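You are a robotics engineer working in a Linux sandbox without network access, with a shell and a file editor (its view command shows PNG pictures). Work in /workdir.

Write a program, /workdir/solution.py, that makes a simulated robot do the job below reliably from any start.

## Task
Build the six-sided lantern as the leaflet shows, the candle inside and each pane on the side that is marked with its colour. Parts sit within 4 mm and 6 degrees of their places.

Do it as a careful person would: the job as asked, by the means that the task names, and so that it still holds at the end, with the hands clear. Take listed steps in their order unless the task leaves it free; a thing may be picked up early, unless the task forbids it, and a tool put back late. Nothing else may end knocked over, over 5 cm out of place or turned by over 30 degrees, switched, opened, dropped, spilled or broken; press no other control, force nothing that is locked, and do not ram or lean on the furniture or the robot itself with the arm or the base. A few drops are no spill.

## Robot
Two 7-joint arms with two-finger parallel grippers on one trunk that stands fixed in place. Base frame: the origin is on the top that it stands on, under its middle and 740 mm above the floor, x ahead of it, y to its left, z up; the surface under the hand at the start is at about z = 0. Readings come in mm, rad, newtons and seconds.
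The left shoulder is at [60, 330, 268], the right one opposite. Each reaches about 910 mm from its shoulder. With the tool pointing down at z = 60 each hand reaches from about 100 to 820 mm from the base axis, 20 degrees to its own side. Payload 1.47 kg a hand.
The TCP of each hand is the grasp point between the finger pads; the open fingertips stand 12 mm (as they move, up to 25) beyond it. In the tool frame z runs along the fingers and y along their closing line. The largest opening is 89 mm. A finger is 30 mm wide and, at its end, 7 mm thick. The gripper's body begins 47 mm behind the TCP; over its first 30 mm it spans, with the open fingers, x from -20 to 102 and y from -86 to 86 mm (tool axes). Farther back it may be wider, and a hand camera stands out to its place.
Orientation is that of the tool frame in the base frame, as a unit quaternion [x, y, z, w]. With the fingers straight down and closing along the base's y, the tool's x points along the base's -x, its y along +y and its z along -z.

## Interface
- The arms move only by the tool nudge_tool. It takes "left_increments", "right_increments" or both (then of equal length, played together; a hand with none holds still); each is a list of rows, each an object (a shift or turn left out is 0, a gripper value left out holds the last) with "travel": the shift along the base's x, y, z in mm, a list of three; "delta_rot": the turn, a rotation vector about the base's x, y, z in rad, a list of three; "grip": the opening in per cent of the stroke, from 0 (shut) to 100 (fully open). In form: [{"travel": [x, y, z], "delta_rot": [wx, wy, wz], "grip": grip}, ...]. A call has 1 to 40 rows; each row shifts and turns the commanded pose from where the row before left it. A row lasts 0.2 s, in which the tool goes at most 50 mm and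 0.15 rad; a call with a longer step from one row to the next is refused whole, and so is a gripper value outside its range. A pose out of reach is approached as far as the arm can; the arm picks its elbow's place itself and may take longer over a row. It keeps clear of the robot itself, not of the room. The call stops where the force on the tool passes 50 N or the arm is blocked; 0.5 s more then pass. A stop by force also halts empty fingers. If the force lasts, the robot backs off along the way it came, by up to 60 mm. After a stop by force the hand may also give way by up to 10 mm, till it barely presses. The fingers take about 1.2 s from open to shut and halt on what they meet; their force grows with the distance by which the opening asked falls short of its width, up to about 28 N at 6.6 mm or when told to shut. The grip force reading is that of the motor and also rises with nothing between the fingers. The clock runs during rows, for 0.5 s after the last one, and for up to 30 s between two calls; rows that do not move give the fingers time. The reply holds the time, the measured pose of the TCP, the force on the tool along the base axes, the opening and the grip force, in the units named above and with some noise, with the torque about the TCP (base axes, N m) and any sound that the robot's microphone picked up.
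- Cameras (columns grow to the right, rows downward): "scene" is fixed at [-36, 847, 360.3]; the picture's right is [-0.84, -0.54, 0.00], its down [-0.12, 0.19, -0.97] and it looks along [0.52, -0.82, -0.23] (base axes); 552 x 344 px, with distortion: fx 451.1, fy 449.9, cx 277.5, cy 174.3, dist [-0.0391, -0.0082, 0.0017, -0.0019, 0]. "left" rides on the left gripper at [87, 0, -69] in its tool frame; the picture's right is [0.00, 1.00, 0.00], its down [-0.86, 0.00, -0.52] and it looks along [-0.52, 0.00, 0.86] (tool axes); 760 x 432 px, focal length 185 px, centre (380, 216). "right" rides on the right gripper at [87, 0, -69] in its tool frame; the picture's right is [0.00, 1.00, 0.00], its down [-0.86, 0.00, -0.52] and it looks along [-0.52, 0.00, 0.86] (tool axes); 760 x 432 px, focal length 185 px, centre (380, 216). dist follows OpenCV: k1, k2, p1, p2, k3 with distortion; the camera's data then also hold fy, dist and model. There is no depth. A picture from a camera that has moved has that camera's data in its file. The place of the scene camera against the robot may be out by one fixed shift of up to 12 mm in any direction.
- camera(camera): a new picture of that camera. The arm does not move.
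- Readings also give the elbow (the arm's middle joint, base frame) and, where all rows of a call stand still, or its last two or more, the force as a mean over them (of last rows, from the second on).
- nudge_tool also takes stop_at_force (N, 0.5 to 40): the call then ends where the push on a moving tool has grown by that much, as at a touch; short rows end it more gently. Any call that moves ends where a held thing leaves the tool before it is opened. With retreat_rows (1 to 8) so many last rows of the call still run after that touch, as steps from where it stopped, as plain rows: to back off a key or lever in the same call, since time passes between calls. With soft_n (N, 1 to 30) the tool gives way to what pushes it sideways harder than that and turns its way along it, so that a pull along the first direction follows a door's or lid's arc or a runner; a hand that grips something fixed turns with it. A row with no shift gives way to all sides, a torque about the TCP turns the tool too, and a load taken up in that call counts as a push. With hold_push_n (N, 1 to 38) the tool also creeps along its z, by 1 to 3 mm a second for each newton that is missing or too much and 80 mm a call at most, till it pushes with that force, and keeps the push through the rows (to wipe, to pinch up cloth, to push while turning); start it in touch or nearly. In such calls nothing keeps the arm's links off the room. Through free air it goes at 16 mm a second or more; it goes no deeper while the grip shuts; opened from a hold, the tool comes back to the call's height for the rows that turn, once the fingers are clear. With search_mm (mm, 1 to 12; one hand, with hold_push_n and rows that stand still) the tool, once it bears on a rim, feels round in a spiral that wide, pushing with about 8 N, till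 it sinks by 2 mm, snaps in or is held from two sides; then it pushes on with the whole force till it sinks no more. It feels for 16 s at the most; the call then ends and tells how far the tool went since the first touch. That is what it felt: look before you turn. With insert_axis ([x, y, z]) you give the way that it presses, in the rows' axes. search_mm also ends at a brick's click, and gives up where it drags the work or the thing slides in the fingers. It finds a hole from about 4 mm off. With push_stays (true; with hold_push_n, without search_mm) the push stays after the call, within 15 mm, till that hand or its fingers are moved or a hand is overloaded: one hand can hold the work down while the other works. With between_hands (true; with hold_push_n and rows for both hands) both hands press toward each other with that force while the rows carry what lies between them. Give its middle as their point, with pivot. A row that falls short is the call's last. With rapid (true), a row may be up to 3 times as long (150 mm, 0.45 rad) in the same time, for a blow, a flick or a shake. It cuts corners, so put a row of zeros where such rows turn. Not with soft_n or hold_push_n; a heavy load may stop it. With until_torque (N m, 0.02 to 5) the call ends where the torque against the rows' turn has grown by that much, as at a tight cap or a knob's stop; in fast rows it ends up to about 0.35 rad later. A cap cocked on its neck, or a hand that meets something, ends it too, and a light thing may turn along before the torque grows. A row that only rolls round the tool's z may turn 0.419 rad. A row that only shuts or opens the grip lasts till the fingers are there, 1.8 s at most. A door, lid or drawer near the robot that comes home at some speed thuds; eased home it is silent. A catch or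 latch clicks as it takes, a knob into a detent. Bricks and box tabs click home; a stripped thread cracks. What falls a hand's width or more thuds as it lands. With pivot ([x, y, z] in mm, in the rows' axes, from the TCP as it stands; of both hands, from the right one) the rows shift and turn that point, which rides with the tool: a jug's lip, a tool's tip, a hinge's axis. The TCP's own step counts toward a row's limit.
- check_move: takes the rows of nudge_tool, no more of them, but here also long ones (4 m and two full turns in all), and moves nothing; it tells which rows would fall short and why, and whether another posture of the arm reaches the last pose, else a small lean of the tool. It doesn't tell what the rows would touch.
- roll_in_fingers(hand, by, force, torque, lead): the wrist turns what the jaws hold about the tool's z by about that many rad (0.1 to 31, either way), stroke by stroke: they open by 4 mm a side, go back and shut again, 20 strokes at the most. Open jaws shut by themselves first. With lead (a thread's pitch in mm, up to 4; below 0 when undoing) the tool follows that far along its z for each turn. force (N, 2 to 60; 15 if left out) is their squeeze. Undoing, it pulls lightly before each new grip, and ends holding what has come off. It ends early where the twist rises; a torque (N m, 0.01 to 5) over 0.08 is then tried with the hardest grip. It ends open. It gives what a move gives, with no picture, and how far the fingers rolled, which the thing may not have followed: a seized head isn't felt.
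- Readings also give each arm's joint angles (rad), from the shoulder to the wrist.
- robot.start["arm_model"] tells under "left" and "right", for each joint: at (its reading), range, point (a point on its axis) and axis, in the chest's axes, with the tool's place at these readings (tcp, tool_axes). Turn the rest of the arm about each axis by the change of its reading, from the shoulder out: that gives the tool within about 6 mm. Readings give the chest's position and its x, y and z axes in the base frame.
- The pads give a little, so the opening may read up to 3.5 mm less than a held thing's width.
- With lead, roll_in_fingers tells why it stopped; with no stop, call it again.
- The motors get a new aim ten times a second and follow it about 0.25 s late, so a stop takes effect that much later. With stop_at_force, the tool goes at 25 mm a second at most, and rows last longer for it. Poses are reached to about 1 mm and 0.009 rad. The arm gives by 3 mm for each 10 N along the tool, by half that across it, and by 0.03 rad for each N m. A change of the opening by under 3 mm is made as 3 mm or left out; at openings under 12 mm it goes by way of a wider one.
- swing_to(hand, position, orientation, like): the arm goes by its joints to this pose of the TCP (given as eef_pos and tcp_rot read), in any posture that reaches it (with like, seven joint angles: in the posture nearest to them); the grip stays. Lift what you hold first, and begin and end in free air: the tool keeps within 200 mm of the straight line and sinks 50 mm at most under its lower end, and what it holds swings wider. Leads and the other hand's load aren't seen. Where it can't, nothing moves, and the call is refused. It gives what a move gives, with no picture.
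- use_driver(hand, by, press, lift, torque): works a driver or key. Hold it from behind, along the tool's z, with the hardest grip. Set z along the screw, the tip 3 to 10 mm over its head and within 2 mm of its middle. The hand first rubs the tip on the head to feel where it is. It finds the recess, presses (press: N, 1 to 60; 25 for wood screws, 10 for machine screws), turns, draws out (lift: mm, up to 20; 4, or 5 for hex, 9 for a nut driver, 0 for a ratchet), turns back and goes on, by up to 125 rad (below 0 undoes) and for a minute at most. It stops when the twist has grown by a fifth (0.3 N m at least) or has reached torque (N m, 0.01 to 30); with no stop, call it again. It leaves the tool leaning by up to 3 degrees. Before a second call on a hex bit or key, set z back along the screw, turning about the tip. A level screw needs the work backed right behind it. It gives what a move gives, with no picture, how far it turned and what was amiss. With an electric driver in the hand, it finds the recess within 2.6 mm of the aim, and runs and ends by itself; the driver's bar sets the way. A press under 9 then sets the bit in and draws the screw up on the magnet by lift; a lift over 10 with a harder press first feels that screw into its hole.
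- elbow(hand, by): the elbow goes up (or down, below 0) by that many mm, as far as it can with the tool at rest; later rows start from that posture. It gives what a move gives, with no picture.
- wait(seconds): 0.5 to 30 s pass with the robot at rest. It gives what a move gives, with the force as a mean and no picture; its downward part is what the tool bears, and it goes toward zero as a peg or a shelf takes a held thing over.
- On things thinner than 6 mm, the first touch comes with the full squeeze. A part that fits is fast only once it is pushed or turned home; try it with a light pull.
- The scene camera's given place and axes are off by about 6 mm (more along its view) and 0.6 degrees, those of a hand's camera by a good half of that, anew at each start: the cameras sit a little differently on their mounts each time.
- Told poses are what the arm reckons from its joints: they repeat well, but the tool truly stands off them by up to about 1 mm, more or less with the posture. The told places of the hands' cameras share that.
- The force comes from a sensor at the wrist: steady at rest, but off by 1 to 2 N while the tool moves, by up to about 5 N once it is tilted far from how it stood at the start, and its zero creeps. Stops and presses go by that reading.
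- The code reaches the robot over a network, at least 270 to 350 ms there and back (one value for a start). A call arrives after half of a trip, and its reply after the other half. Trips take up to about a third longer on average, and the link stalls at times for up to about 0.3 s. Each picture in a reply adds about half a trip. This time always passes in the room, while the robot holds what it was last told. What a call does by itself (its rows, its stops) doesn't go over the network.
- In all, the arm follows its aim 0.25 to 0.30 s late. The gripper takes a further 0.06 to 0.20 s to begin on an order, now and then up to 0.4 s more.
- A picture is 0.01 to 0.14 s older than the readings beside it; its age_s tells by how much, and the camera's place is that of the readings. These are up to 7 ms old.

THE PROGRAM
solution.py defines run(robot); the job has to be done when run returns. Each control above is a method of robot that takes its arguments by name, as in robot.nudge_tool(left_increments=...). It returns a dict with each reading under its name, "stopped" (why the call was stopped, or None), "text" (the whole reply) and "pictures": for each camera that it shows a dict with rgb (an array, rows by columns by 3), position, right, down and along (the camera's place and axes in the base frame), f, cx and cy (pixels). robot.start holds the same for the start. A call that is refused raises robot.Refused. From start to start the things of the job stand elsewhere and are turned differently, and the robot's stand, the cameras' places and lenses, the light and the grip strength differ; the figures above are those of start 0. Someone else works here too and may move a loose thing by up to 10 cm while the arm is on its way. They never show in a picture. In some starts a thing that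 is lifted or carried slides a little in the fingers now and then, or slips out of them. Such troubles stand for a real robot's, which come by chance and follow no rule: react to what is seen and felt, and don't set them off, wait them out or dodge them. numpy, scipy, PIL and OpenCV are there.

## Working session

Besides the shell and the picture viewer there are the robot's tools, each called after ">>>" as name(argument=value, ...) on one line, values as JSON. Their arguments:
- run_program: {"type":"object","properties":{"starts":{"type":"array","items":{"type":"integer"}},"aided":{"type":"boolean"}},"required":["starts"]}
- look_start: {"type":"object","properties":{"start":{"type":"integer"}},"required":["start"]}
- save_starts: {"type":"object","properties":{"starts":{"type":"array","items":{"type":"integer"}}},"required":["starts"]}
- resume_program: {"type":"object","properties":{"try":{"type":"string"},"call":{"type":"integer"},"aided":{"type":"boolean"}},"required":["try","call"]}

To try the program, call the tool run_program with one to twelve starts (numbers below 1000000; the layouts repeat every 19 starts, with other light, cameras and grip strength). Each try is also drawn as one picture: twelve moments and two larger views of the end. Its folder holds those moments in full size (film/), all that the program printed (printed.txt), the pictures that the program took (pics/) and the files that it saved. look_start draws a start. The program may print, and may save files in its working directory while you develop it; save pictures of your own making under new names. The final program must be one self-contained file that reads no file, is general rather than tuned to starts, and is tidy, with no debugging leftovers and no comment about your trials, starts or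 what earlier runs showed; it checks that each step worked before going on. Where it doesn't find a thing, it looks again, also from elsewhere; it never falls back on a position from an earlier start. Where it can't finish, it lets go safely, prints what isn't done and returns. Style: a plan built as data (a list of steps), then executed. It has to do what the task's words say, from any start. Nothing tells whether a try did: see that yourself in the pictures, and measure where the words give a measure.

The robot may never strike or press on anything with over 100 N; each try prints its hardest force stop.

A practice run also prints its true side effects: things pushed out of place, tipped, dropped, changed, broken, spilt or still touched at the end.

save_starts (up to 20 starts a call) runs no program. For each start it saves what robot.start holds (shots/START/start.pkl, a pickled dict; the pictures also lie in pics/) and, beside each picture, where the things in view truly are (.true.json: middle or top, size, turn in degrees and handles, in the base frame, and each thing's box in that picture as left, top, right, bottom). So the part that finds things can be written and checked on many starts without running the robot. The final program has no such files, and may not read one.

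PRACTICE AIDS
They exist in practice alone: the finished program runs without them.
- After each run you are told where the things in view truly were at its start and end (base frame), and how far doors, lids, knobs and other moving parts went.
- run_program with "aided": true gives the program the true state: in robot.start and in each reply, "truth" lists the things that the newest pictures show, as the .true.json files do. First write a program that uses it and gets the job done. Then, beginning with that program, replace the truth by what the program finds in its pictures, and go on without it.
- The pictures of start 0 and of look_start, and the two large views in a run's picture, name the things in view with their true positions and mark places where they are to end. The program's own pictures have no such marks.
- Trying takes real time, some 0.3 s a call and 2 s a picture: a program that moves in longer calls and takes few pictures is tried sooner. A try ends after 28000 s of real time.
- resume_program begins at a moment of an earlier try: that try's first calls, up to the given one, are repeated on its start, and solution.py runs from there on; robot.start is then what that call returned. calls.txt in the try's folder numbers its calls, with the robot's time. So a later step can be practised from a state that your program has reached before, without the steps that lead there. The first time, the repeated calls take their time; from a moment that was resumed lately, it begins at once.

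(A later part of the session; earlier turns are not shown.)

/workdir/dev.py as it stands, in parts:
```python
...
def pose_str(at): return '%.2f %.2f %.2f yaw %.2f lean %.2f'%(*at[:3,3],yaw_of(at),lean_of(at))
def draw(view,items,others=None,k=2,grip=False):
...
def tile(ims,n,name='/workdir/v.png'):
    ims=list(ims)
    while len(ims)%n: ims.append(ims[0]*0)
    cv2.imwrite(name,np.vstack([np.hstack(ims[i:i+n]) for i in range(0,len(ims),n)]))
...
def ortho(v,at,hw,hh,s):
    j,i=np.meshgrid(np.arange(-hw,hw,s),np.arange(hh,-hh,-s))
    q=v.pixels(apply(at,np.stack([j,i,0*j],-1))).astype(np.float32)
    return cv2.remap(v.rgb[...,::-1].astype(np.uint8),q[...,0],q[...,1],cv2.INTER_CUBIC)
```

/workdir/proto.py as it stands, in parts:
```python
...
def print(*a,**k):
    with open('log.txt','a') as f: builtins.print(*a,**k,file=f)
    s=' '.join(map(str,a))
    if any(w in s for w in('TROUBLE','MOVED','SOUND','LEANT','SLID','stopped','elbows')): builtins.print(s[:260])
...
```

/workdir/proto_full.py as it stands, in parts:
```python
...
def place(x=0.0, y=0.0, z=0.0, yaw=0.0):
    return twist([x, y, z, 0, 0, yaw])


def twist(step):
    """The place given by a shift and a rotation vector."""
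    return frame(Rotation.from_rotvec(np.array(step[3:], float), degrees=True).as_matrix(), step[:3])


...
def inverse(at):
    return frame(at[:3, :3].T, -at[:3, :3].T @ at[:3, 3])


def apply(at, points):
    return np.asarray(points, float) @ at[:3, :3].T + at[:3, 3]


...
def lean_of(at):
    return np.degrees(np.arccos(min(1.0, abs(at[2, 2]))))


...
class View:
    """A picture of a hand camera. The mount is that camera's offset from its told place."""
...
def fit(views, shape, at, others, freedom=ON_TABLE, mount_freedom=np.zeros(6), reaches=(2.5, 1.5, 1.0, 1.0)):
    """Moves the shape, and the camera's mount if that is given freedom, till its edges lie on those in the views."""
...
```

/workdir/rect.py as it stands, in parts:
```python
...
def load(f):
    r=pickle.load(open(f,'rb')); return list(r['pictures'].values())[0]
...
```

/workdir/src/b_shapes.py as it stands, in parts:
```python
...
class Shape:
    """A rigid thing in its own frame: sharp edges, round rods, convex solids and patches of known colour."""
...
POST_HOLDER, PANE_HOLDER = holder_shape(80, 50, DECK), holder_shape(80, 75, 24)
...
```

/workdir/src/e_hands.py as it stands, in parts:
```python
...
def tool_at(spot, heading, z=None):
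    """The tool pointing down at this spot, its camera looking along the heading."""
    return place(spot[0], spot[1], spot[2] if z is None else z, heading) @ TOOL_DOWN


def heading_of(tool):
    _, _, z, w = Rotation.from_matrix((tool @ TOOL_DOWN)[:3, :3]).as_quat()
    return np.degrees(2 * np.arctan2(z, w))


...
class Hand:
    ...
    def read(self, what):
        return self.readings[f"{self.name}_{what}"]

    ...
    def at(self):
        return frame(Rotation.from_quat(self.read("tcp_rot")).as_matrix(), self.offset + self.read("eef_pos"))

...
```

>>> run_program(starts=[1,2,3,4,5,6], aided=true)

```text
start 1: the program ran to its end; ended at 696 s after 424 calls; force stops 0; side effects: none; picture: runs/014_start1/film.png
truly, at the start (base frame, mm): lantern plinth middle [226.0, 97.0, 11.0], turned 67.0 degrees; lantern post middle [212.0, 414.0, 70.0], turned -92.0 degrees; lantern post middle [210.0, 359.0, 70.0], turned -92.0 degrees; lantern post middle [208.0, 304.0, 70.0], turned -92.0 degrees; lantern post middle [272.0, 411.0, 70.0], turned -92.0 degrees; lantern post middle [270.0, 356.0, 70.0], turned -92.0 degrees; lantern post middle [268.0, 301.0, 70.0], turned -92.0 degrees; orange pane middle [314.0, -153.0, 62.0], turned -62.0 degrees; green pane middle [363.0, -127.0, 62.0], turned -62.0 degrees; blue pane middle [353.0, -227.0, 62.0], turned -62.0 degrees; orange pane middle [450.0, -176.0, 62.0], turned -62.0 degrees; green pane middle [408.0, -103.0, 62.0], turned -62.0 degrees; blue pane middle [402.0, -202.0, 62.0], turned -62.0 degrees; flameless votive middle [359.0, 79.0, 34.0], turned -90.0 degrees; lantern roof middle [427.0, 453.0, 51.0], turned 74.0 degrees; pane holder middle [381.0, -165.0, 12.0], turned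 -62.0 degrees
truly, at the end (base frame, mm): lantern plinth middle [227.0, 97.0, 11.0], turned 68.0 degrees; lantern post middle [190.0, 144.0, 70.0], turned 128.0 degrees; lantern post middle [204.0, 41.0, 70.0], turned -112.0 degrees; lantern post middle [167.0, 89.0, 70.0], turned -172.0 degrees; lantern post middle [286.0, 105.0, 70.0], turned 8.0 degrees; lantern post middle [264.0, 49.0, 70.0], turned -52.0 degrees; green pane middle [179.0, 116.0, 76.0], turned -112.0 degrees; blue pane middle [186.0, 65.0, 76.0], turned 128.0 degrees; orange pane middle [234.0, 45.0, 76.0], turned 8.0 degrees; green pane middle [275.0, 77.0, 76.0], turned -112.0 degrees; lantern roof middle [227.0, 96.0, 173.0], turned -111.0 degrees; pane holder middle [380.0, -165.0, 12.0], turned -63.0 degrees; leaflet middle [597.0, -19.0, 133.0], turned -90.0 degrees; post holder middle [240.0, 357.0, 11.0], turned -92.0 degrees
SLID 173 posts [ 0.58 -0.53 58.92] 2 3.1
SLID 385 panes [ 0.21  0.25 47.19] 1 6.8
SLID 413 roof [-0.16  0.08 45.93] 0 5.1
elbows [-138.   233.   473.9  -72.  -341.   516. ] [ 126.   494.9  566.2  198.  -235.1  566.1]

start 2: the program ran to its end; ended at 459 s after 292 calls; force stops 0; side effects: hex pane1 is still touched; picture: runs/014_start2/film.png
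truly, at the start (base frame, mm): lantern plinth middle [276.0, 156.0, 11.0], turned 23.0 degrees; lantern post middle [235.0, 421.0, 70.0], turned -90.0 degrees; lantern post middle [234.0, 366.0, 70.0], turned -90.0 degrees; lantern post middle [234.0, 311.0, 70.0], turned -90.0 degrees; lantern post middle [295.0, 421.0, 70.0], turned -90.0 degrees; lantern post middle [294.0, 366.0, 70.0], turned -90.0 degrees; lantern post middle [294.0, 311.0, 70.0], turned -90.0 degrees; orange pane middle [238.0, -1.0, 62.0], turned -100.0 degrees; green pane middle [293.0, -10.0, 62.0], turned -100.0 degrees; blue pane middle [224.0, -84.0, 62.0], turned -100.0 degrees; orange pane middle [333.0, -102.0, 62.0], turned -100.0 degrees; green pane middle [343.0, -19.0, 62.0], turned -100.0 degrees; blue pane middle [279.0, -93.0, 62.0], turned -100.0 degrees; flameless votive middle [419.0, 41.0, 34.0], turned 80.0 degrees; lantern roof middle [476.0, 462.0, 51.0], turned 178.0 degrees; leaflet middle [629.0, 100.0, 133.0], turned -90.0 degrees
truly, at the end (base frame, mm): lantern plinth middle [276.0, 156.0, 11.0], turned 23.0 degrees; lantern post middle [228.0, 193.0, 70.0], turned 141.0 degrees; lantern post middle [268.0, 97.0, 70.0], turned -98.0 degrees; lantern post middle [220.0, 133.0, 70.0], turned -157.0 degrees; lantern post middle [331.0, 179.0, 70.0], turned 23.0 degrees; lantern post middle [284.0, 215.0, 70.0], turned 83.0 degrees; lantern post middle [323.0, 120.0, 70.0], turned -37.0 degrees; orange pane middle [238.0, -1.0, 62.0], turned -100.0 degrees; green pane middle [251.0, 202.0, 190.0], turned -158.0 degrees; blue pane middle [224.0, 163.0, 76.0], turned -98.0 degrees; orange pane middle [333.0, -102.0, 62.0], turned -100.0 degrees; green pane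 middle [343.0, -19.0, 62.0], turned -100.0 degrees; blue pane middle [279.0, -93.0, 62.0], turned -100.0 degrees; flameless votive middle [276.0, 157.0, 42.0], turned 22.0 degrees; lantern roof middle [476.0, 462.0, 51.0], turned 178.0 degrees; post holder middle [264.0, 366.0, 11.0], turned -90.0 degrees
SLID 231 panes [-0.45  0.87 50.74] 1 3.3
SLID 260 panes [ 5.49  0.28 54.44] 0 -0.4
SLID 262 panes [ 6.05  0.11 54.16] 0 -0.2
TROUBLE 289 stuck stuck
elbows [-144.9  163.   466.1 -129.9 -355.   497.1] [ 165.9  488.9  566.   124.9 -160.2  565.2]

start 3: the program ran to its end; ended at 301 s after 188 calls; force stops 0; side effects: none; picture: runs/014_start3/film.png
truly, at the start (base frame, mm): lantern plinth middle [429.0, -2.0, 11.0], turned 180.0 degrees; lantern post middle [156.0, 172.0, 70.0], turned -62.0 degrees; lantern post middle [182.0, 123.0, 70.0], turned -62.0 degrees; lantern post middle [207.0, 74.0, 70.0], turned -62.0 degrees; lantern post middle [209.0, 200.0, 70.0], turned -62.0 degrees; lantern post middle [235.0, 151.0, 70.0], turned -62.0 degrees; lantern post middle [260.0, 102.0, 70.0], turned -62.0 degrees; orange pane middle [359.0, -189.0, 62.0], turned -123.0 degrees; green pane middle [406.0, -219.0, 62.0], turned -123.0 degrees; blue pane middle [314.0, -260.0, 62.0], turned -123.0 degrees; orange pane middle [406.0, -319.0, 62.0], turned -123.0 degrees; green pane middle [449.0, -247.0, 62.0], turned -123.0 degrees; blue pane middle [360.0, -290.0, 62.0], turned -123.0 degrees; flameless votive middle [260.0, -4.0, 34.0], turned -114.0 degrees; lantern roof middle [457.0, 353.0, 51.0], turned -152.0 degrees; pane holder middle [381.0, -253.0, 12.0], turned -123.0 degrees
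truly, at the end (base frame, mm): lantern plinth middle [429.0, -2.0, 11.0], turned 180.0 degrees; lantern post middle [459.0, -54.0, 70.0], turned -60.0 degrees; lantern post middle [399.0, -54.0, 70.0], turned -120.0 degrees; lantern post middle [207.0, 74.0, 70.0], turned -62.0 degrees; lantern post middle [489.0, -2.0, 70.0], turned 1.0 degrees; lantern post middle [369.0, -1.0, 70.0], turned 180.0 degrees; lantern post middle [260.0, 102.0, 70.0], turned -62.0 degrees; orange pane middle [359.0, -189.0, 62.0], turned -123.0 degrees; green pane middle [406.0, -219.0, 62.0], turned -123.0 degrees; blue pane middle [314.0, -260.0, 62.0], turned -123.0 degrees; orange pane middle [406.0, -319.0, 62.0], turned -123.0 degrees; green pane middle [449.0, -247.0, 62.0], turned -123.0 degrees; blue pane middle [360.0, -290.0, 62.0], turned -123.0 degrees; flameless votive middle [429.0, -2.0, 42.0], turned -90.0 degrees; lantern roof middle [457.0, 353.0, 51.0], turned -152.0 degrees; post holder middle [208.0, 137.0, 11.0], turned -62.0 degrees
   [185] stopped stopped in row 6 (left hand): the held thing left the tool; the commanded pose is now the 
TROUBLE 185 gripped the left arm did not get there (stopped in row 6 (left hand): the held thing left the tool; the commanded pose is now the measured one)
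time_s: 296.9
left_eef_pos: [219.2, 68.9, 279.5]
left_tcp_rot: [-0.535, 0.845, 0.002, 0.001]
left_ft_force: [-0.6, -0.2, 0.0]
left_moment: [0.04, -0.09, -0.01]
left_opening: 0.0
left_gripper_force: 16.0
left_joint angles: [0.979, -0.595, 0.037, 2.426, 0.019, 1
elbows [ -77.   188.1  492.    38.1 -367.1  523.9] [ 209.1  495.1  566.   160.8 -216.9  565.1]

start 4: the program ran to its end; ended at 663 s after 402 calls; force stops 0; side effects: none; picture: runs/014_start4/film.png
truly, at the start (base frame, mm): lantern plinth middle [349.0, 17.0, 11.0], turned 174.0 degrees; lantern post middle [285.0, 320.0, 70.0], turned -90.0 degrees; lantern post middle [285.0, 265.0, 70.0], turned -90.0 degrees; lantern post middle [285.0, 210.0, 70.0], turned -90.0 degrees; lantern post middle [345.0, 320.0, 70.0], turned -90.0 degrees; lantern post middle [345.0, 265.0, 70.0], turned -90.0 degrees; lantern post middle [345.0, 210.0, 70.0], turned -90.0 degrees; orange pane middle [221.0, -142.0, 62.0], turned -101.0 degrees; green pane middle [275.0, -153.0, 62.0], turned -101.0 degrees; blue pane middle [205.0, -224.0, 62.0], turned -101.0 degrees; orange pane middle [313.0, -246.0, 62.0], turned -101.0 degrees; green pane middle [326.0, -163.0, 62.0], turned -101.0 degrees; blue pane middle [259.0, -235.0, 62.0], turned -101.0 degrees; flameless votive middle [202.0, 139.0, 34.0], turned -78.0 degrees; lantern roof middle [450.0, 224.0, 51.0], turned -92.0 degrees; post holder middle [315.0, 265.0, 11.0], turned -90.0 degrees
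truly, at the end (base frame, mm): lantern plinth middle [349.0, 17.0, 11.0], turned 174.0 degrees; lantern post middle [314.0, -31.0, 70.0], turned -126.0 degrees; lantern post middle [290.0, 23.0, 70.0], turned 174.0 degrees; lantern post middle [374.0, -38.0, 70.0], turned -66.0 degrees; lantern post middle [325.0, 72.0, 70.0], turned 114.0 degrees; lantern post middle [409.0, 11.0, 70.0], turned -7.0 degrees; lantern post middle [385.0, 66.0, 70.0], turned 54.0 degrees; green pane middle [345.0, -34.0, 76.0], turned 174.0 degrees; blue pane middle [392.0, -13.0, 76.0], turned -125.0 degrees; green pane middle [354.0, 69.0, 76.0], turned 174.0 degrees; blue pane middle [307.0, 47.0, 76.0], turned -126.0 degrees; lantern roof middle [350.0, 18.0, 173.0], turned -66.0 degrees; pane holder middle [265.0, -194.0, 12.0], turned -101.0 degrees; post holder middle [315.0, 265.0, 11.0], turned -90.0 degrees; leaflet middle [662.0, -6.0, 133.0], turned -91.0 degrees
SLID 224 panes [ 1.92  0.6  34.57] 1 19.4
MOVED pane holder [265.0, -194.0, 12.0]
MOVED pane holder [265.0, -194.0, 12.0]
SLID 332 panes [-0.02  0.88 49.14] 0 4.9
elbows [-139.9  142.   488.  -161.  -392.   457.8] [ 151.   480.   566.1  167.  -251.   565.2]

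start 5: the program ran to its end; ended at 735 s after 432 calls; force stops 0; side effects: none; picture: runs/014_start5/film.png
truly, at the start (base frame, mm): lantern plinth middle [319.0, 146.0, 11.0], turned 169.0 degrees; lantern post middle [209.0, 437.0, 70.0], turned -73.0 degrees; lantern post middle [225.0, 385.0, 70.0], turned -73.0 degrees; lantern post middle [241.0, 332.0, 70.0], turned -73.0 degrees; lantern post middle [266.0, 455.0, 70.0], turned -73.0 degrees; lantern post middle [283.0, 402.0, 70.0], turned -73.0 degrees; lantern post middle [299.0, 350.0, 70.0], turned -73.0 degrees; orange pane middle [353.0, -1.0, 62.0], turned -109.0 degrees; green pane middle [404.0, -19.0, 62.0], turned -109.0 degrees; blue pane middle [325.0, -80.0, 62.0], turned -109.0 degrees; orange pane middle [429.0, -116.0, 62.0], turned -109.0 degrees; green pane middle [453.0, -36.0, 62.0], turned -109.0 degrees; blue pane middle [377.0, -98.0, 62.0], turned -109.0 degrees; flameless votive middle [138.0, 134.0, 34.0], turned -145.0 degrees; lantern roof middle [451.0, 418.0, 51.0], turned 23.0 degrees; leaflet middle [609.0, 45.0, 133.0], turned -93.0 degrees
truly, at the end (base frame, mm): lantern plinth middle [319.0, 146.0, 11.0], turned 169.0 degrees; lantern post middle [280.0, 101.0, 70.0], turned -131.0 degrees; lantern post middle [339.0, 90.0, 70.0], turned -71.0 degrees; lantern post middle [300.0, 203.0, 70.0], turned 109.0 degrees; lantern post middle [379.0, 135.0, 70.0], turned -11.0 degrees; lantern post middle [359.0, 192.0, 70.0], turned 49.0 degrees; green pane middle [310.0, 95.0, 76.0], turned 170.0 degrees; blue pane middle [359.0, 112.0, 76.0], turned -132.0 degrees; lantern roof middle [321.0, 146.0, 173.0], turned -131.0 degrees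; post holder middle [254.0, 393.0, 11.0], turned -73.0 degrees; pane holder middle [389.0, -58.0, 12.0], turned -109.0 degrees; leaflet middle [609.0, 45.0, 133.0], turned -93.0 degrees
MOVED pane holder [389.0, -58.0, 12.0]
elbows [-139.9  208.   481.1  -15.  -337.9  495.9] [ 109.9  486.   566.   180.9 -165.1  566.2]

start 6: the program ran to its end; ended at 81 s after 44 calls; force stops 0; side effects: hex candle is still touched; picture: runs/014_start6/film.png
truly, at the start (base frame, mm): lantern plinth middle [409.0, -72.0, 11.0], turned 174.0 degrees; lantern post middle [284.0, 264.0, 70.0], turned -82.0 degrees; lantern post middle [293.0, 210.0, 70.0], turned -82.0 degrees; lantern post middle [301.0, 155.0, 70.0], turned -82.0 degrees; lantern post middle [344.0, 273.0, 70.0], turned -82.0 degrees; lantern post middle [352.0, 219.0, 70.0], turned -82.0 degrees; lantern post middle [360.0, 164.0, 70.0], turned -82.0 degrees; orange pane middle [265.0, -212.0, 62.0], turned -113.0 degrees; green pane middle [316.0, -233.0, 62.0], turned -113.0 degrees; blue pane middle [232.0, -289.0, 62.0], turned -113.0 degrees; orange pane middle [333.0, -332.0, 62.0], turned -113.0 degrees; green pane middle [363.0, -254.0, 62.0], turned -113.0 degrees; blue pane middle [283.0, -311.0, 62.0], turned -113.0 degrees; flameless votive middle [118.0, 237.0, 34.0], turned 164.0 degrees; lantern roof middle [567.0, 306.0, 51.0], turned -74.0 degrees; pane holder middle [297.0, -271.0, 12.0], turned -113.0 degrees
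truly, at the end (base frame, mm): lantern plinth middle [409.0, -72.0, 11.0], turned 174.0 degrees; lantern post middle [284.0, 264.0, 70.0], turned -82.0 degrees; lantern post middle [293.0, 210.0, 70.0], turned -82.0 degrees; lantern post middle [301.0, 155.0, 70.0], turned -82.0 degrees; lantern post middle [344.0, 273.0, 70.0], turned -82.0 degrees; lantern post middle [352.0, 219.0, 70.0], turned -82.0 degrees; lantern post middle [360.0, 164.0, 70.0], turned -82.0 degrees; orange pane middle [265.0, -212.0, 62.0], turned -113.0 degrees; green pane middle [316.0, -233.0, 62.0], turned -113.0 degrees; blue pane middle [232.0, -289.0, 62.0], turned -113.0 degrees; orange pane middle [333.0, -332.0, 62.0], turned -113.0 degrees; green pane middle [363.0, -254.0, 62.0], turned -113.0 degrees; blue pane middle [283.0, -311.0, 62.0], turned -113.0 degrees; flameless votive middle [384.0, -53.0, 273.0], turned 173.0 degrees; lantern roof middle [567.0, 306.0, 51.0], turned -74.0 degrees; leaflet middle [644.0, -83.0, 133.0], turned -81.0 degrees
TROUBLE 41 gripped the left arm did not get there (out of reach)
elbows [ -39.   167.8  484.    38.  -337.2  561. ] [ 185.2  490.   566.1  105.  -298.   565. ]
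```

```bash
cd /workdir && tail -32 runs/014_start3/log.txt | cut -c1-420; tail -12 runs/014_start3/calls.txt; echo; grep -v -E "pick_mid|place_|after" runs/014_start2/log.txt | tail -42 | cut -c1-200; echo; tail -25 runs/014_start6/log.txt | cut -c1-250
```

```text
  aim miss [-0.08 -0.17 17.31 -0.16  0.    0.08]  short 0.11 F [-0.6, -0.1, 0.3] [0.01, -0.07, -0.01] miss [-0.28  0.19  0.1  -0.16  0.    0.08]
  [171] after plinth 429.86 -2.02 0.00 yaw 179.56 share 0.92 of 637
POST 3
 chose left 120 tilt 0 r 295 -62 35 dq 0.01
  [178] pick_mid posts 208.68 136.67 0.00 yaw -62.53 share 0.90 of 248
  grip 17.5 21.2 [-0.3, -0.4, 0.1] [-0.1   0.05  0.4   0.19  0.2  -0.08]
   [185] stopped stopped in row 6 (left hand): the held thing left the tool; the commanded pose is now the 
TROUBLE 185 gripped the left arm did not get there (stopped in row 6 (left hand): the held thing left the tool; the commanded pose is now the measured one)
time_s: 296.9
left_eef_pos: [219.2, 68.9, 279.5]
left_tcp_rot: [-0.535, 0.845, 0.002, 0.001]
left_ft_force: [-0.6, -0.2, 0.0]
left_moment: [0.04, -0.09, -0.01]
left_opening: 0.0
left_gripper_force: 16.0
left_joint angles: [0.979, -0.595, 0.037, 2.426, 0.019, 1.312, -1.007]
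left_elbow: [-9.0, 429.0, 540.1]
right_eef_pos: [459.6, -260.0, 330.0]
right_tcp_rot: [0.996, 0.086, 0.0, 0.0]
right_ft_force: [0.4, 0.0, -0.1]
right_moment: [0.0, 0.06, -0.02]
right_opening: 61.6
right_gripper_force: 0.1
right_joint angles: [0.178, -0.248, -0.003, 2.007, -0.002, 1.382, 0.002]
right_elbow: [38.9, -334.2, 565.0]
left joints allow a turn about the tool's z of: [3.316, -4.887]
chest position: [0.1, 0.0, 268.0]
chest axes: [[1.0, 0.0, 0.0], [0.0, 1.0, 0.0], [0.0, 0.0, 1.0]]
stopped in row 6 (left hand): the held thing left the tool; the commanded pose is now the measured one
[{'name': 'lantern plinth', 'centre': [429.0, -2.0, 11.0], 'size': [164.0, 142.0, 22.0], 'yaw': 180.0, 'tilt': 0, 'foot_top_z': [0.0, 22.0]}, {'name': 'lantern post', 'centre': [459.0, -54.0, 70.0], 'size': [18.0, 18.0, 124.0], 'yaw': -60.0, 'tilt': 0, 'foot_top_z': [8.0, 132.0]}, {'name': 'lantern post', 'centre': [399.0, -54.0, 70.0], 'size': [18.0, 18.0, 124.0], 'yaw': -120.0, 'tilt': 0, 'foot_top_z': [8.0, 132.0]
[{'name': 'lantern plinth', 'centre': [429.0, -2.0, 11.0], 'size': [164.0, 142.0, 22.0], 'yaw': 180.0, 'tilt': 0, 'foot_top_z': [0.0, 22.0]}, {'name': 'lantern post', 'centre': [459.0, -54.0, 70.0], 'size': [18.0, 18.0, 124.0], 'yaw': -60.0, 'tilt': 0, 'foot_top_z': [8.0, 132.0]}, {'name': 'lantern post', 'centre': [399.0, -54.0, 70.0], 'size': [18.0, 18.0, 124.0], 'yaw': -120.0, 'tilt': 0, 'foot_top_z': [8.0, 132.0]
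elbows [ -77.   188.1  492.    38.1 -367.1  523.9] [ 209.1  495.1  566.   160.8 -216.9  565.1]
177 285.5 s nudge_tool
178 285.8 s camera
179 288.2 s nudge_tool
180 289.6 s nudge_tool
181 291.1 s nudge_tool
182 292.7 s nudge_tool
183 293.0 s camera
184 295.0 s nudge_tool
185 296.9 s nudge_tool
186 299.7 s wait
187 300.0 s camera
188 300.4 s camera

 chose right 0 tilt 0 r 296 24 11 dq 0.03
  grip 4.0 21.5 [0.2, 0.6, -0.1] [ 0.1   0.02 -0.21  0.1   0.26  0.  ]
   true in hand [-0.45  0.87 50.74] tilt 1 dyaw 0.4 slide 3.3 op 4.0
SLID 231 panes [-0.45  0.87 50.74] 1 3.3
   true in hand [-0.79  1.56 54.53] tilt 1 dyaw 0.4 slide -0.5 op 4.0
  aim miss [  0.78   0.63 113.07  -0.22   0.42  -0.06]  short -0.33 F [0.3, 0.4, 0.6] [-0.08, 0.06, -0.01] miss [-0.11 -0.19 -0.33 -0.22  0.42 -0.06]
PANE 1 green
 chose right 0 tilt 0 r 394 26 -47 dq 0.02
  grip 4.0 21.6 [-0.2, 0.4, -0.4] [-0.07 -0.51  0.49 -0.12 -0.14  0.01]
   true in hand [ 5.49  0.28 54.44] tilt 0 dyaw -0.3 slide -0.4 op 4.0
SLID 260 panes [ 5.49  0.28 54.44] 0 -0.4
   true in hand [ 6.05  0.11 54.16] tilt 0 dyaw 0.2 slide -0.2 op 4.0
SLID 262 panes [ 6.05  0.11 54.16] 0 -0.2
  aim miss [ -0.36   0.38 113.65  -0.09  -0.13   0.33]  short 107.55 F [0.4, 0.3, 0.4] [-0.03, 0.06, -0.01] miss [ -1.01   0.41 107.54  -0.09  -0.13   0.33]
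  aim miss [ -0.    -0.73 113.29  -0.09  -0.13  -0.25]  short 108.18 F [0.4, 0.3, 0.3] [-0.05, 0.09, -0.02] miss [ -0.63  -0.19 108.18  -0.11  -0.02   0.22]
  aim miss [ -0.11   0.99 112.63  -0.09  -0.13   0.33]  short 107.93 F [0.2, 0.5, 0.4] [-0.11, 0.06, 0.0] miss [ -0.53   1.51 107.93  -0.11  -0.02   0.33]
  aim miss [ -1.18   0.2  112.51  -0.13   0.09  -0.03]  short 108.11 F [0.5, 0.1, 0.1] [-0.06, 0.1, -0.01] miss [ -1.47   0.89 108.11  -0.16   0.2   -0.03]
  aim miss [  1.33   0.58 112.54  -0.13   0.09  -0.03]  short 107.84 F [0.7, 0.2, 0.2] [-0.06, 0.1, -0.01] miss [  0.82   1.29 107.84  -0.16   0.2   -0.03]
TROUBLE 289 stuck stuck
time_s: 455.4
left_eef_pos: [420.1, 450.3, 329.6]
left_tcp_rot: [0.985, 0.174, 0.001, 0.002]
left_ft_force: [-1.0, 0.5, 0.6]
left_moment: [-0.07, -0.15, -0.01]
left_opening: 36.0
left_gripper_force: 0.0
left_joint angles: [-0.318, -0.337, -0.005, 2.089, 0.002, 1.388, 0.026]
left_elbow: [15.0, 315.0, 561.8]
right_eef_pos: [255.7, 204.1, 230.6]
right_tcp_rot: [0.981, 0.195, -0.001, -0.001]
right_ft_force: [0.3, 0.3, -0.7]
right_moment: [-0.05, 0.03, -0.01]
right_opening: 4.0
right_gripper_force: 21.6
right_joint angles: [1.077, 0.337, 0.169, 1.602, -0.056, 1.206, 0.864]
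right_elbow: [121.2, -196.8, 527.1]
right joints allow a turn about the tool's z of: [2.269, -4.363]
chest position: [0.1, 0.1, 268.0]
chest axes: [[1.0, 0.0, 0.0], [0.0, 1.0, 0.0], [0.0, 0.0, 1.0]]
[{'name': 'lantern plinth', 'centre': [276.0, 156.0, 11.0], 'size': [164.0, 142.0, 22.0], 'yaw': 23.0, 'tilt': 0, 'foot_top_z': [0.0, 22.0]}, {'name': 'lantern post', 'centre': [228.0, 193.0, 70.0], '
[{'name': 'lantern plinth', 'centre': [276.0, 156.0, 11.0], 'size': [164.0, 142.0, 22.0], 'yaw': 23.0, 'tilt': 0, 'foot_top_z': [0.0, 22.0]}, {'name': 'lantern post', 'centre': [228.0, 193.0, 70.0], '
elbows [-144.9  163.   466.1 -129.9 -355.   497.1] [ 165.9  488.9  566.   124.9 -160.2  565.2]

TROUBLE 41 gripped the left arm did not get there (out of reach)
time_s: 77.2
left_eef_pos: [383.7, -50.4, 279.2]
left_tcp_rot: [0.804, -0.534, -0.217, -0.144]
left_ft_force: [0.5, -0.4, -0.6]
left_moment: [0.04, 0.06, 0.02]
left_opening: 37.4
left_gripper_force: 21.9
left_joint angles: [0.901, 0.579, 0.052, 1.084, -0.152, 1.991, -0.246]
left_elbow: [184.9, 168.0, 484.0]
left hand out of reach, approached as far as the arm can: row 17 (row 17: the arm would meet the other arm; short by 33.0 mm and 0.017 rad)
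right_eef_pos: [460.2, -259.9, 330.2]
right_tcp_rot: [0.996, 0.086, 0.001, -0.002]
right_ft_force: [0.1, 0.0, -0.1]
right_moment: [0.0, 0.01, 0.0]
right_opening: 88.9
right_gripper_force: 0.1
right_joint angles: [0.218, -0.248, -0.04, 2.007, -0.007, 1.381, 0.009]
right_elbow: [40.2, -337.2, 564.9]
left joints allow a turn about the tool's z of: [2.967, -3.491]
chest position: [-0.0, -0.1, 267.8]
chest axes: [[1.0, -0.0001, 0.0], [0.0001, 1.0, 0.0], [0.0, 0.0, 1.0]]
[{'name': 'lantern plinth', 'centre': [409.0, -72.0, 11.0], 'size': [164.0, 142.0, 22.0], 'yaw': 174.0, 'tilt': 0, 'foot_top_z': [0.0, 22.0]}, {'name': 'lantern post', 'centre': [284.0, 264.0, 70.0], 'size': [18.0, 18.0, 124.0], 'yaw': -82.0, 'tilt':
[{'name': 'lantern plinth', 'centre': [409.0, -72.0, 11.0], 'size': [164.0, 142.0, 22.0], 'yaw': 174.0, 'tilt': 0, 'foot_top_z': [0.0, 22.0]}, {'name': 'lantern post', 'centre': [284.0, 264.0, 70.0], 'size': [18.0, 18.0, 124.0], 'yaw': -82.0, 'tilt':
elbows [ -39.   167.8  484.    38.  -337.2  561. ] [ 185.2  490.   566.1  105.  -298.   565. ]
```

```bash
cd /workdir && cat >> dev.py <<'E'
def LP(path,mount=None):
    r=pickle.load(open(path,'rb'))
    v=View(r['p'],r.get('mount',np.eye(4)) if mount is None else twist(mount),r['read'][r['hand']+'_opening']); v.rec=r; v.path=path; return v
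def LS(run,s,n): return LP(f'/workdir/runs/{run:03d}_start{s}/p{n:03d}.pkl')
def tags(run,s):
    return [(int(f[-7:-4]),pickle.load(open(f,'rb'))['tag']) for f in sorted(glob.glob(f'/workdir/runs/{run:03d}_start{s}/p*.pkl'))]
E
python - <<'E'
exec(open('dev.py').read())
print([t for t in tags(14,2) if 220<t[0]<265]); print([t for t in tags(14,4) if 215<t[0]<230])
def cut(v): return cv2.resize(v.rgb[100:400,330:430,::-1].astype(np.uint8),None,fx=3,fy=3,interpolation=cv2.INTER_CUBIC)
g=lambda s,n:[t[0] for t in tags(14,s) if t[1]=='gripped' and t[0]<n][-1]
tile([cut(LS(14,s,n)) for s,n in((2,g(2,260)),(2,260),(2,262),(4,g(4,224)),(4,224),(4,226))],6)
E
```

```text
[(223, 'pick_hi'), (225, 'pick_mid'), (228, 'gripped'), (231, 'place_hi'), (233, 'place_mid'), (244, 'after'), (249, 'pick_hi'), (251, 'pick_mid'), (257, 'gripped'), (260, 'place_hi'), (262, 'place_mid')]
[(221, 'gripped'), (224, 'place_hi'), (226, 'place_mid')]
```

View /workdir/v.png

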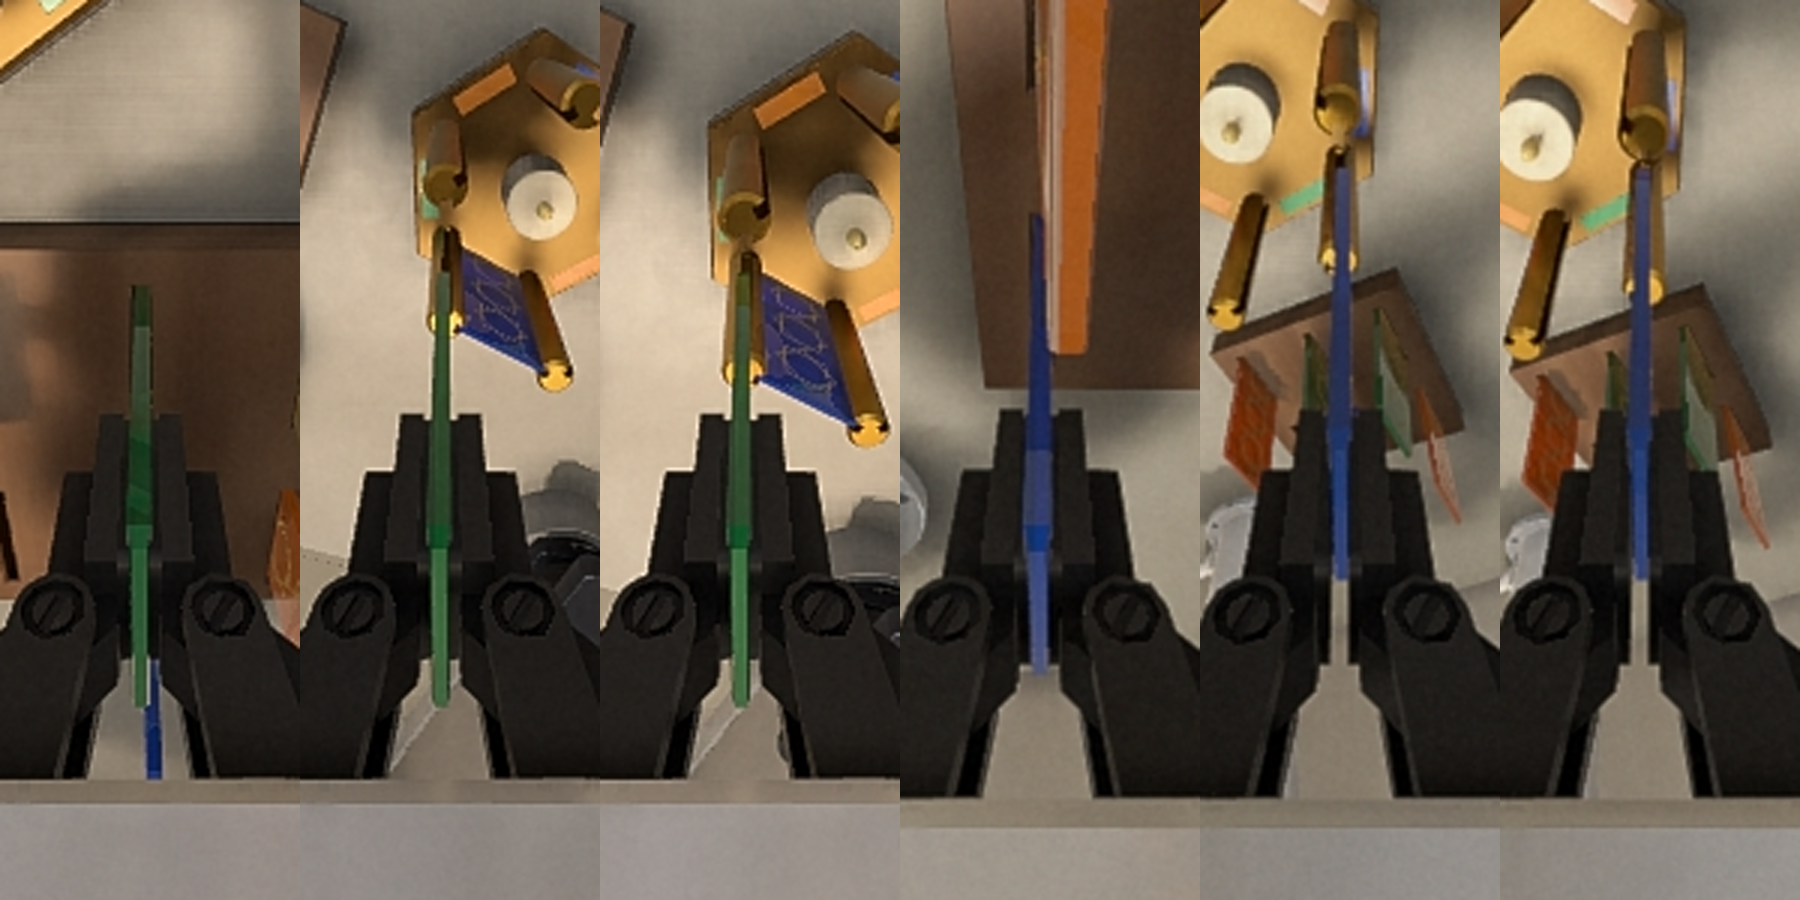

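```bash
cd /workdir && cat > t5.py <<'E'
exec(open('dev.py').read())
# panes and posts in holder frame
for d in sorted(glob.glob('runs/01[3-9]_start*')):
    T=[]
    for f in sorted(glob.glob(d+'/p*.pkl'))[:12]:
        T+=pickle.load(open(f,'rb'))['truth']
    h=[t for t in T if t['name']=='pane holder']
    if not h: continue
    H=place(*h[0]['centre'][:2],0,h[0]['yaw'])
    P={tuple(t['centre']):t for t in T if t['name'].endswith('pane')}
    print(d[5:],' | '.join('%s %.0f %.0f t%d'%(t['name'][0],*apply(inverse(H),k)[:2],t['tilt']) for k,t in sorted(P.items(),key=lambda x:tuple(np.round(apply(inverse(H),x[0])[:2]/40)))))
for d in sorted(glob.glob('runs/01[3-9]_start*')):
    prev=None
    for f in sorted(glob.glob(d+'/p*.pkl')):
        r=pickle.load(open(f,'rb'))
        if r['tag'] not in('gripped','place_hi','place_mid','aside','place_roof'): continue
        v=View(r['p'],np.eye(4),10)
        c=[t for t in r['truth'] if t['name'].split()[-1] in('post','pane','votive','roof')]
        if not c: continue
        t=min(c,key=lambda t:np.linalg.norm(v.tool[:3,3]-t['centre']-[0,0,30]))
        p=v.tool[:3,3]; up=tool_at(p,heading_of(v.tool)); rel=apply(inverse(up),t['centre'])
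        if r['tag']=='gripped': prev=rel; t0=t
        elif prev is not None and np.linalg.norm(rel-prev)>2.2: print(f[5:],r['tag'],t['name'],prev,'->',rel-prev,'tilt',t0['tilt'],t['tilt'],'hand lean',round(lean_of(v.tool))); prev=rel
E
python t5.py
```

```text
013_start8 o -42 -53 t2 | g -42 3 t2 | g -43 54 t2 | b 42 -53 t2 | b 42 2 t2 | o 42 58 t2
014_start1 o -42 -54 t2 | g -42 2 t2 | g -42 53 t2 | b 42 -54 t2 | b 43 1 t2 | o 42 56 t2
014_start2 o -41 -54 t2 | g -42 2 t2 | g -42 53 t2 | b 43 -53 t2 | b 42 2 t2 | o 42 57 t2
014_start3 o -42 -53 t2 | g -42 2 t2 | g -42 54 t2 | b 42 -52 t2 | b 42 3 t2 | o 42 57 t2
014_start4 o -43 -53 t2 | g -42 2 t2 | g -42 54 t2 | b 41 -53 t2 | b 41 2 t2 | o 42 57 t2
014_start5 o -42 -53 t2 | g -42 1 t2 | g -42 53 t2 | b 42 -53 t2 | b 42 2 t2 | o 42 57 t2
014_start6 o -42 -53 t2 | g -42 3 t2 | g -41 54 t2 | b 42 -53 t2 | b 42 3 t2 | o 42 57 t2
013_start8/p100.pkl place_hi lantern post [ 0.09 -1.51 47.54] -> [-1.12  2.48 -0.51] tilt 0 0 hand lean 20
013_start8/p253.pkl place_hi green pane [-1.52 -1.25 41.18] -> [ 1.36  3.3  -0.62] tilt 0 0 hand lean 0
013_start8/p338.pkl place_hi green pane [-1.68 -0.49 40.7 ] -> [ 1.08  2.47 -0.56] tilt 0 0 hand lean 0
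014_start1/p173.pkl place_hi lantern post [ 0.09 -0.52 47.02] -> [-0.08  1.06  3.08] tilt 0 2 hand lean 10
014_start1/p385.pkl place_hi orange pane [-0.9  -0.25 41.36] -> [ 1.55 -0.17  6.8 ] tilt 0 1 hand lean 0
014_start1/p413.pkl aside lantern roof [-1.16  1.33 43.61] -> [ 0.28 -1.58  5.07] tilt 0 0 hand lean 0
014_start2/p128.pkl place_mid lantern post [ 0.4  1.1 47.5] -> [-0.87 -2.12  0.37] tilt 0 0 hand lean 10
014_start2/p231.pkl place_hi blue pane [ 1.07  1.32 40.79] -> [-0.46 -0.64  3.26] tilt 0 1 hand lean 0
014_start4/p224.pkl place_hi blue pane [-1.37 -0.07 41.29] -> [-0.33  0.93 19.43] tilt 0 1 hand lean 10
014_start4/p252.pkl place_hi green pane [-0.68 -0.28 39.97] -> [1.52 2.31 0.53] tilt 0 1 hand lean 0
014_start4/p332.pkl place_hi green pane [-0.79  0.05 41.02] -> [1.11 0.93 4.86] tilt 0 0 hand lean 0
014_start5/p163.pkl place_hi lantern post [-0.92  1.03 47.28] -> [-0.7  -2.41  0.02] tilt 0 1 hand lean 0
014_start5/p193.pkl place_hi lantern post [-0.72  1.6  47.26] -> [-1.38 -2.49 -0.16] tilt 0 1 hand lean 0
014_start5/p225.pkl place_hi lantern post [ 0.07 -1.28 47.53] -> [-0.74  2.15  0.09] tilt 0 0 hand lean 0
014_start5/p282.pkl place_hi green pane [-0.88 -0.49 41.13] -> [1.36 1.93 0.14] tilt 0 0 hand lean 0
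014_start5/p419.pkl aside lantern roof [-0.25 -1.13 43.82] -> [-0.48  2.19  0.48] tilt 0 0 hand lean 0
```

```bash
cd /workdir && grep -E "pick_mid|calib" runs/014_start2/log.txt | cut -c1-200; python - <<'E'
exec(open('dev.py').read())
ims=[]
for n in (249,251,257):
    v=LS(14,2,n); t=[t for t in v.rec['truth'] if 'pane' in t['name']]; print([(x['name'][:6],x['centre'],x['yaw'],x['tilt']) for x in t], v.tool[:3,3])
    ims.append(draw(v,[],k=1))
tile(ims,2)
E
```

```text
calib right [ 1.61  0.47 -3.46  0.27  0.22  0.03] 274.55 156.00 0.00 yaw 22.69 0.9519675925925926
calib left [ 2.44  3.73  4.1   0.04 -0.02 -0.16] 274.94 156.60 0.00 yaw 22.56 0.9346064814814815
  [33] pick_mid candle 417.55 40.07 0.00 yaw 80.00 share 0.96 of 56
  [61] pick_mid posts 263.93 366.54 0.00 yaw -90.63 share 0.84 of 586
  [87] pick_mid posts 263.91 366.40 0.00 yaw -90.57 share 0.88 of 528
  [116] pick_mid posts 264.19 366.28 0.00 yaw -90.60 share 0.85 of 433
  [146] pick_mid posts 263.54 366.76 0.00 yaw -90.55 share 0.94 of 304
  [174] pick_mid posts 263.86 366.01 0.00 yaw -90.65 share 0.94 of 305
  [198] pick_mid posts 263.60 366.31 0.00 yaw -90.48 share 0.98 of 229
  [225] pick_mid panes 282.73 -51.38 0.00 yaw -99.49 share 0.99 of 127
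  [251] pick_mid panes 283.88 -45.00 0.00 yaw -99.59 share 0.80 of 101
[('orange', [238.0, -1.0, 62.0], -100.0, 2), ('green ', [293.0, -10.0, 62.0], -100.0, 2), ('blue p', [224.0, 163.0, 76.0], -98.0, 0), ('orange', [333.0, -102.0, 62.0], -100.0, 2), ('green ', [343.0, -19.0, 62.0], -100.0, 2), ('blue p', [279.0, -93.0, 62.0], -100.0, 2), ('pane h', [284.0, -51.0, 12.0], -100.0, 0)] [289.53  -9.68 200.07]
[('orange', [238.0, -1.0, 62.0], -100.0, 2), ('green ', [293.0, -10.0, 62.0], -100.0, 2), ('blue p', [224.0, 163.0, 76.0], -98.0, 0), ('orange', [333.0, -102.0, 62.0], -100.0, 2), ('green ', [343.0, -19.0, 62.0], -100.0, 2), ('blue p', [279.0, -93.0, 62.0], -100.0, 2), ('pane h', [284.0, -51.0, 12.0], -100.0, 0)] [290.08  -6.04 150.93]
[('orange', [238.0, -1.0, 62.0], -100.0, 2), ('green ', [291.0, -10.0, 62.0], -100.0, 0), ('blue p', [224.0, 163.0, 76.0], -98.0, 0), ('orange', [333.0, -102.0, 62.0], -100.0, 2), ('green ', [343.0, -19.0, 62.0], -100.0, 2), ('blue p', [279.0, -93.0, 62.0], -100.0, 2), ('pane h', [284.0, -51.0, 12.0], -100.0, 0)] [291.4   -3.6  103.49]
```

View /workdir/v.png

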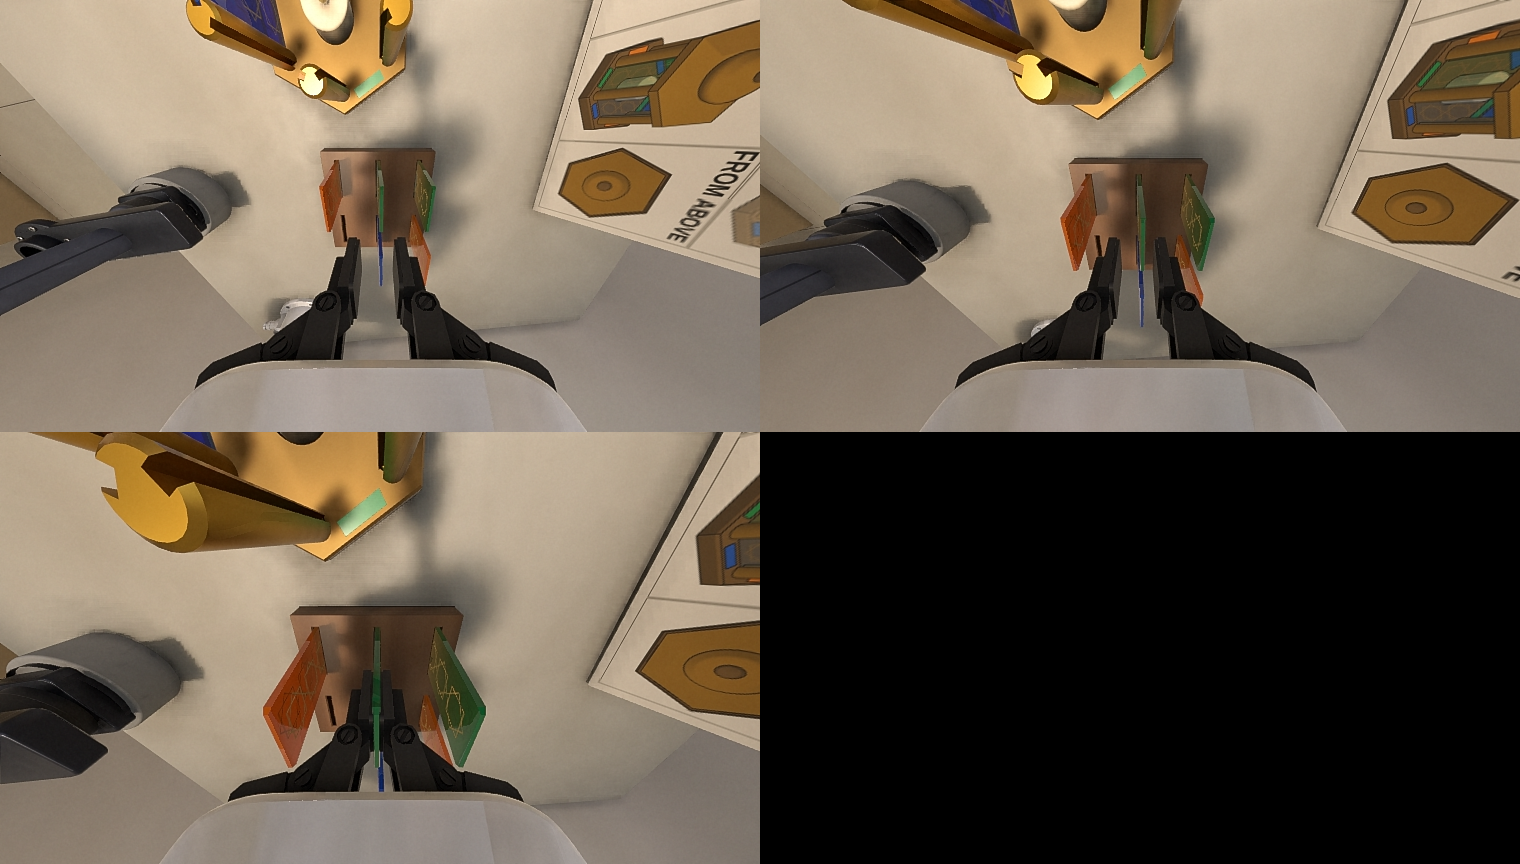

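```bash
cd /workdir && python - <<'E'
exec(open('dev.py').read())
ims=[]
tg=tags(13,8)
for name,shape,top,ns,hh in(('pane holder',PANE_HOLDER,24,[t[0] for t in tg if t[1]=='gripped'][11:13],85),('post holder',POST_HOLDER,22,[t[0] for t in tg if t[1]=='pick_mid'][5:7],85)):
    for n in ns:
        v=LS(13,8,n); t=[t for t in v.rec['truth'] if t['name']==name][0]
        f=fit([v],shape,place(*t['centre'][:2],0,t['yaw']),Shape()); print(n,pose_str(f.at),t['centre'],f.share)
        m=ortho(v,f.at@place(z=top),90,hh,0.2)
        for x in range(-80,81,10):
            for y in range(-80,81,10): cv2.circle(m,(int((x+90)*5),int((hh-y)*5)),1,(255,255,0),-1)
        ims.append(m)
tile(ims,2)
E
```

```text
335 306.29 -88.14 0.00 yaw -92.29 lean 0.00 [306.0, -90.0, 12.0] 0.9420289855072463
363 306.57 -87.45 0.00 yaw -92.28 lean 0.00 [306.0, -90.0, 12.0] 0.9153439153439153
171 234.25 405.74 0.00 yaw -105.26 lean 0.00 [233.0, 406.0, 11.0] 0.8488372093023255
193 233.35 405.53 0.00 yaw -105.26 lean 0.00 [233.0, 406.0, 11.0] 0.9302325581395349
```

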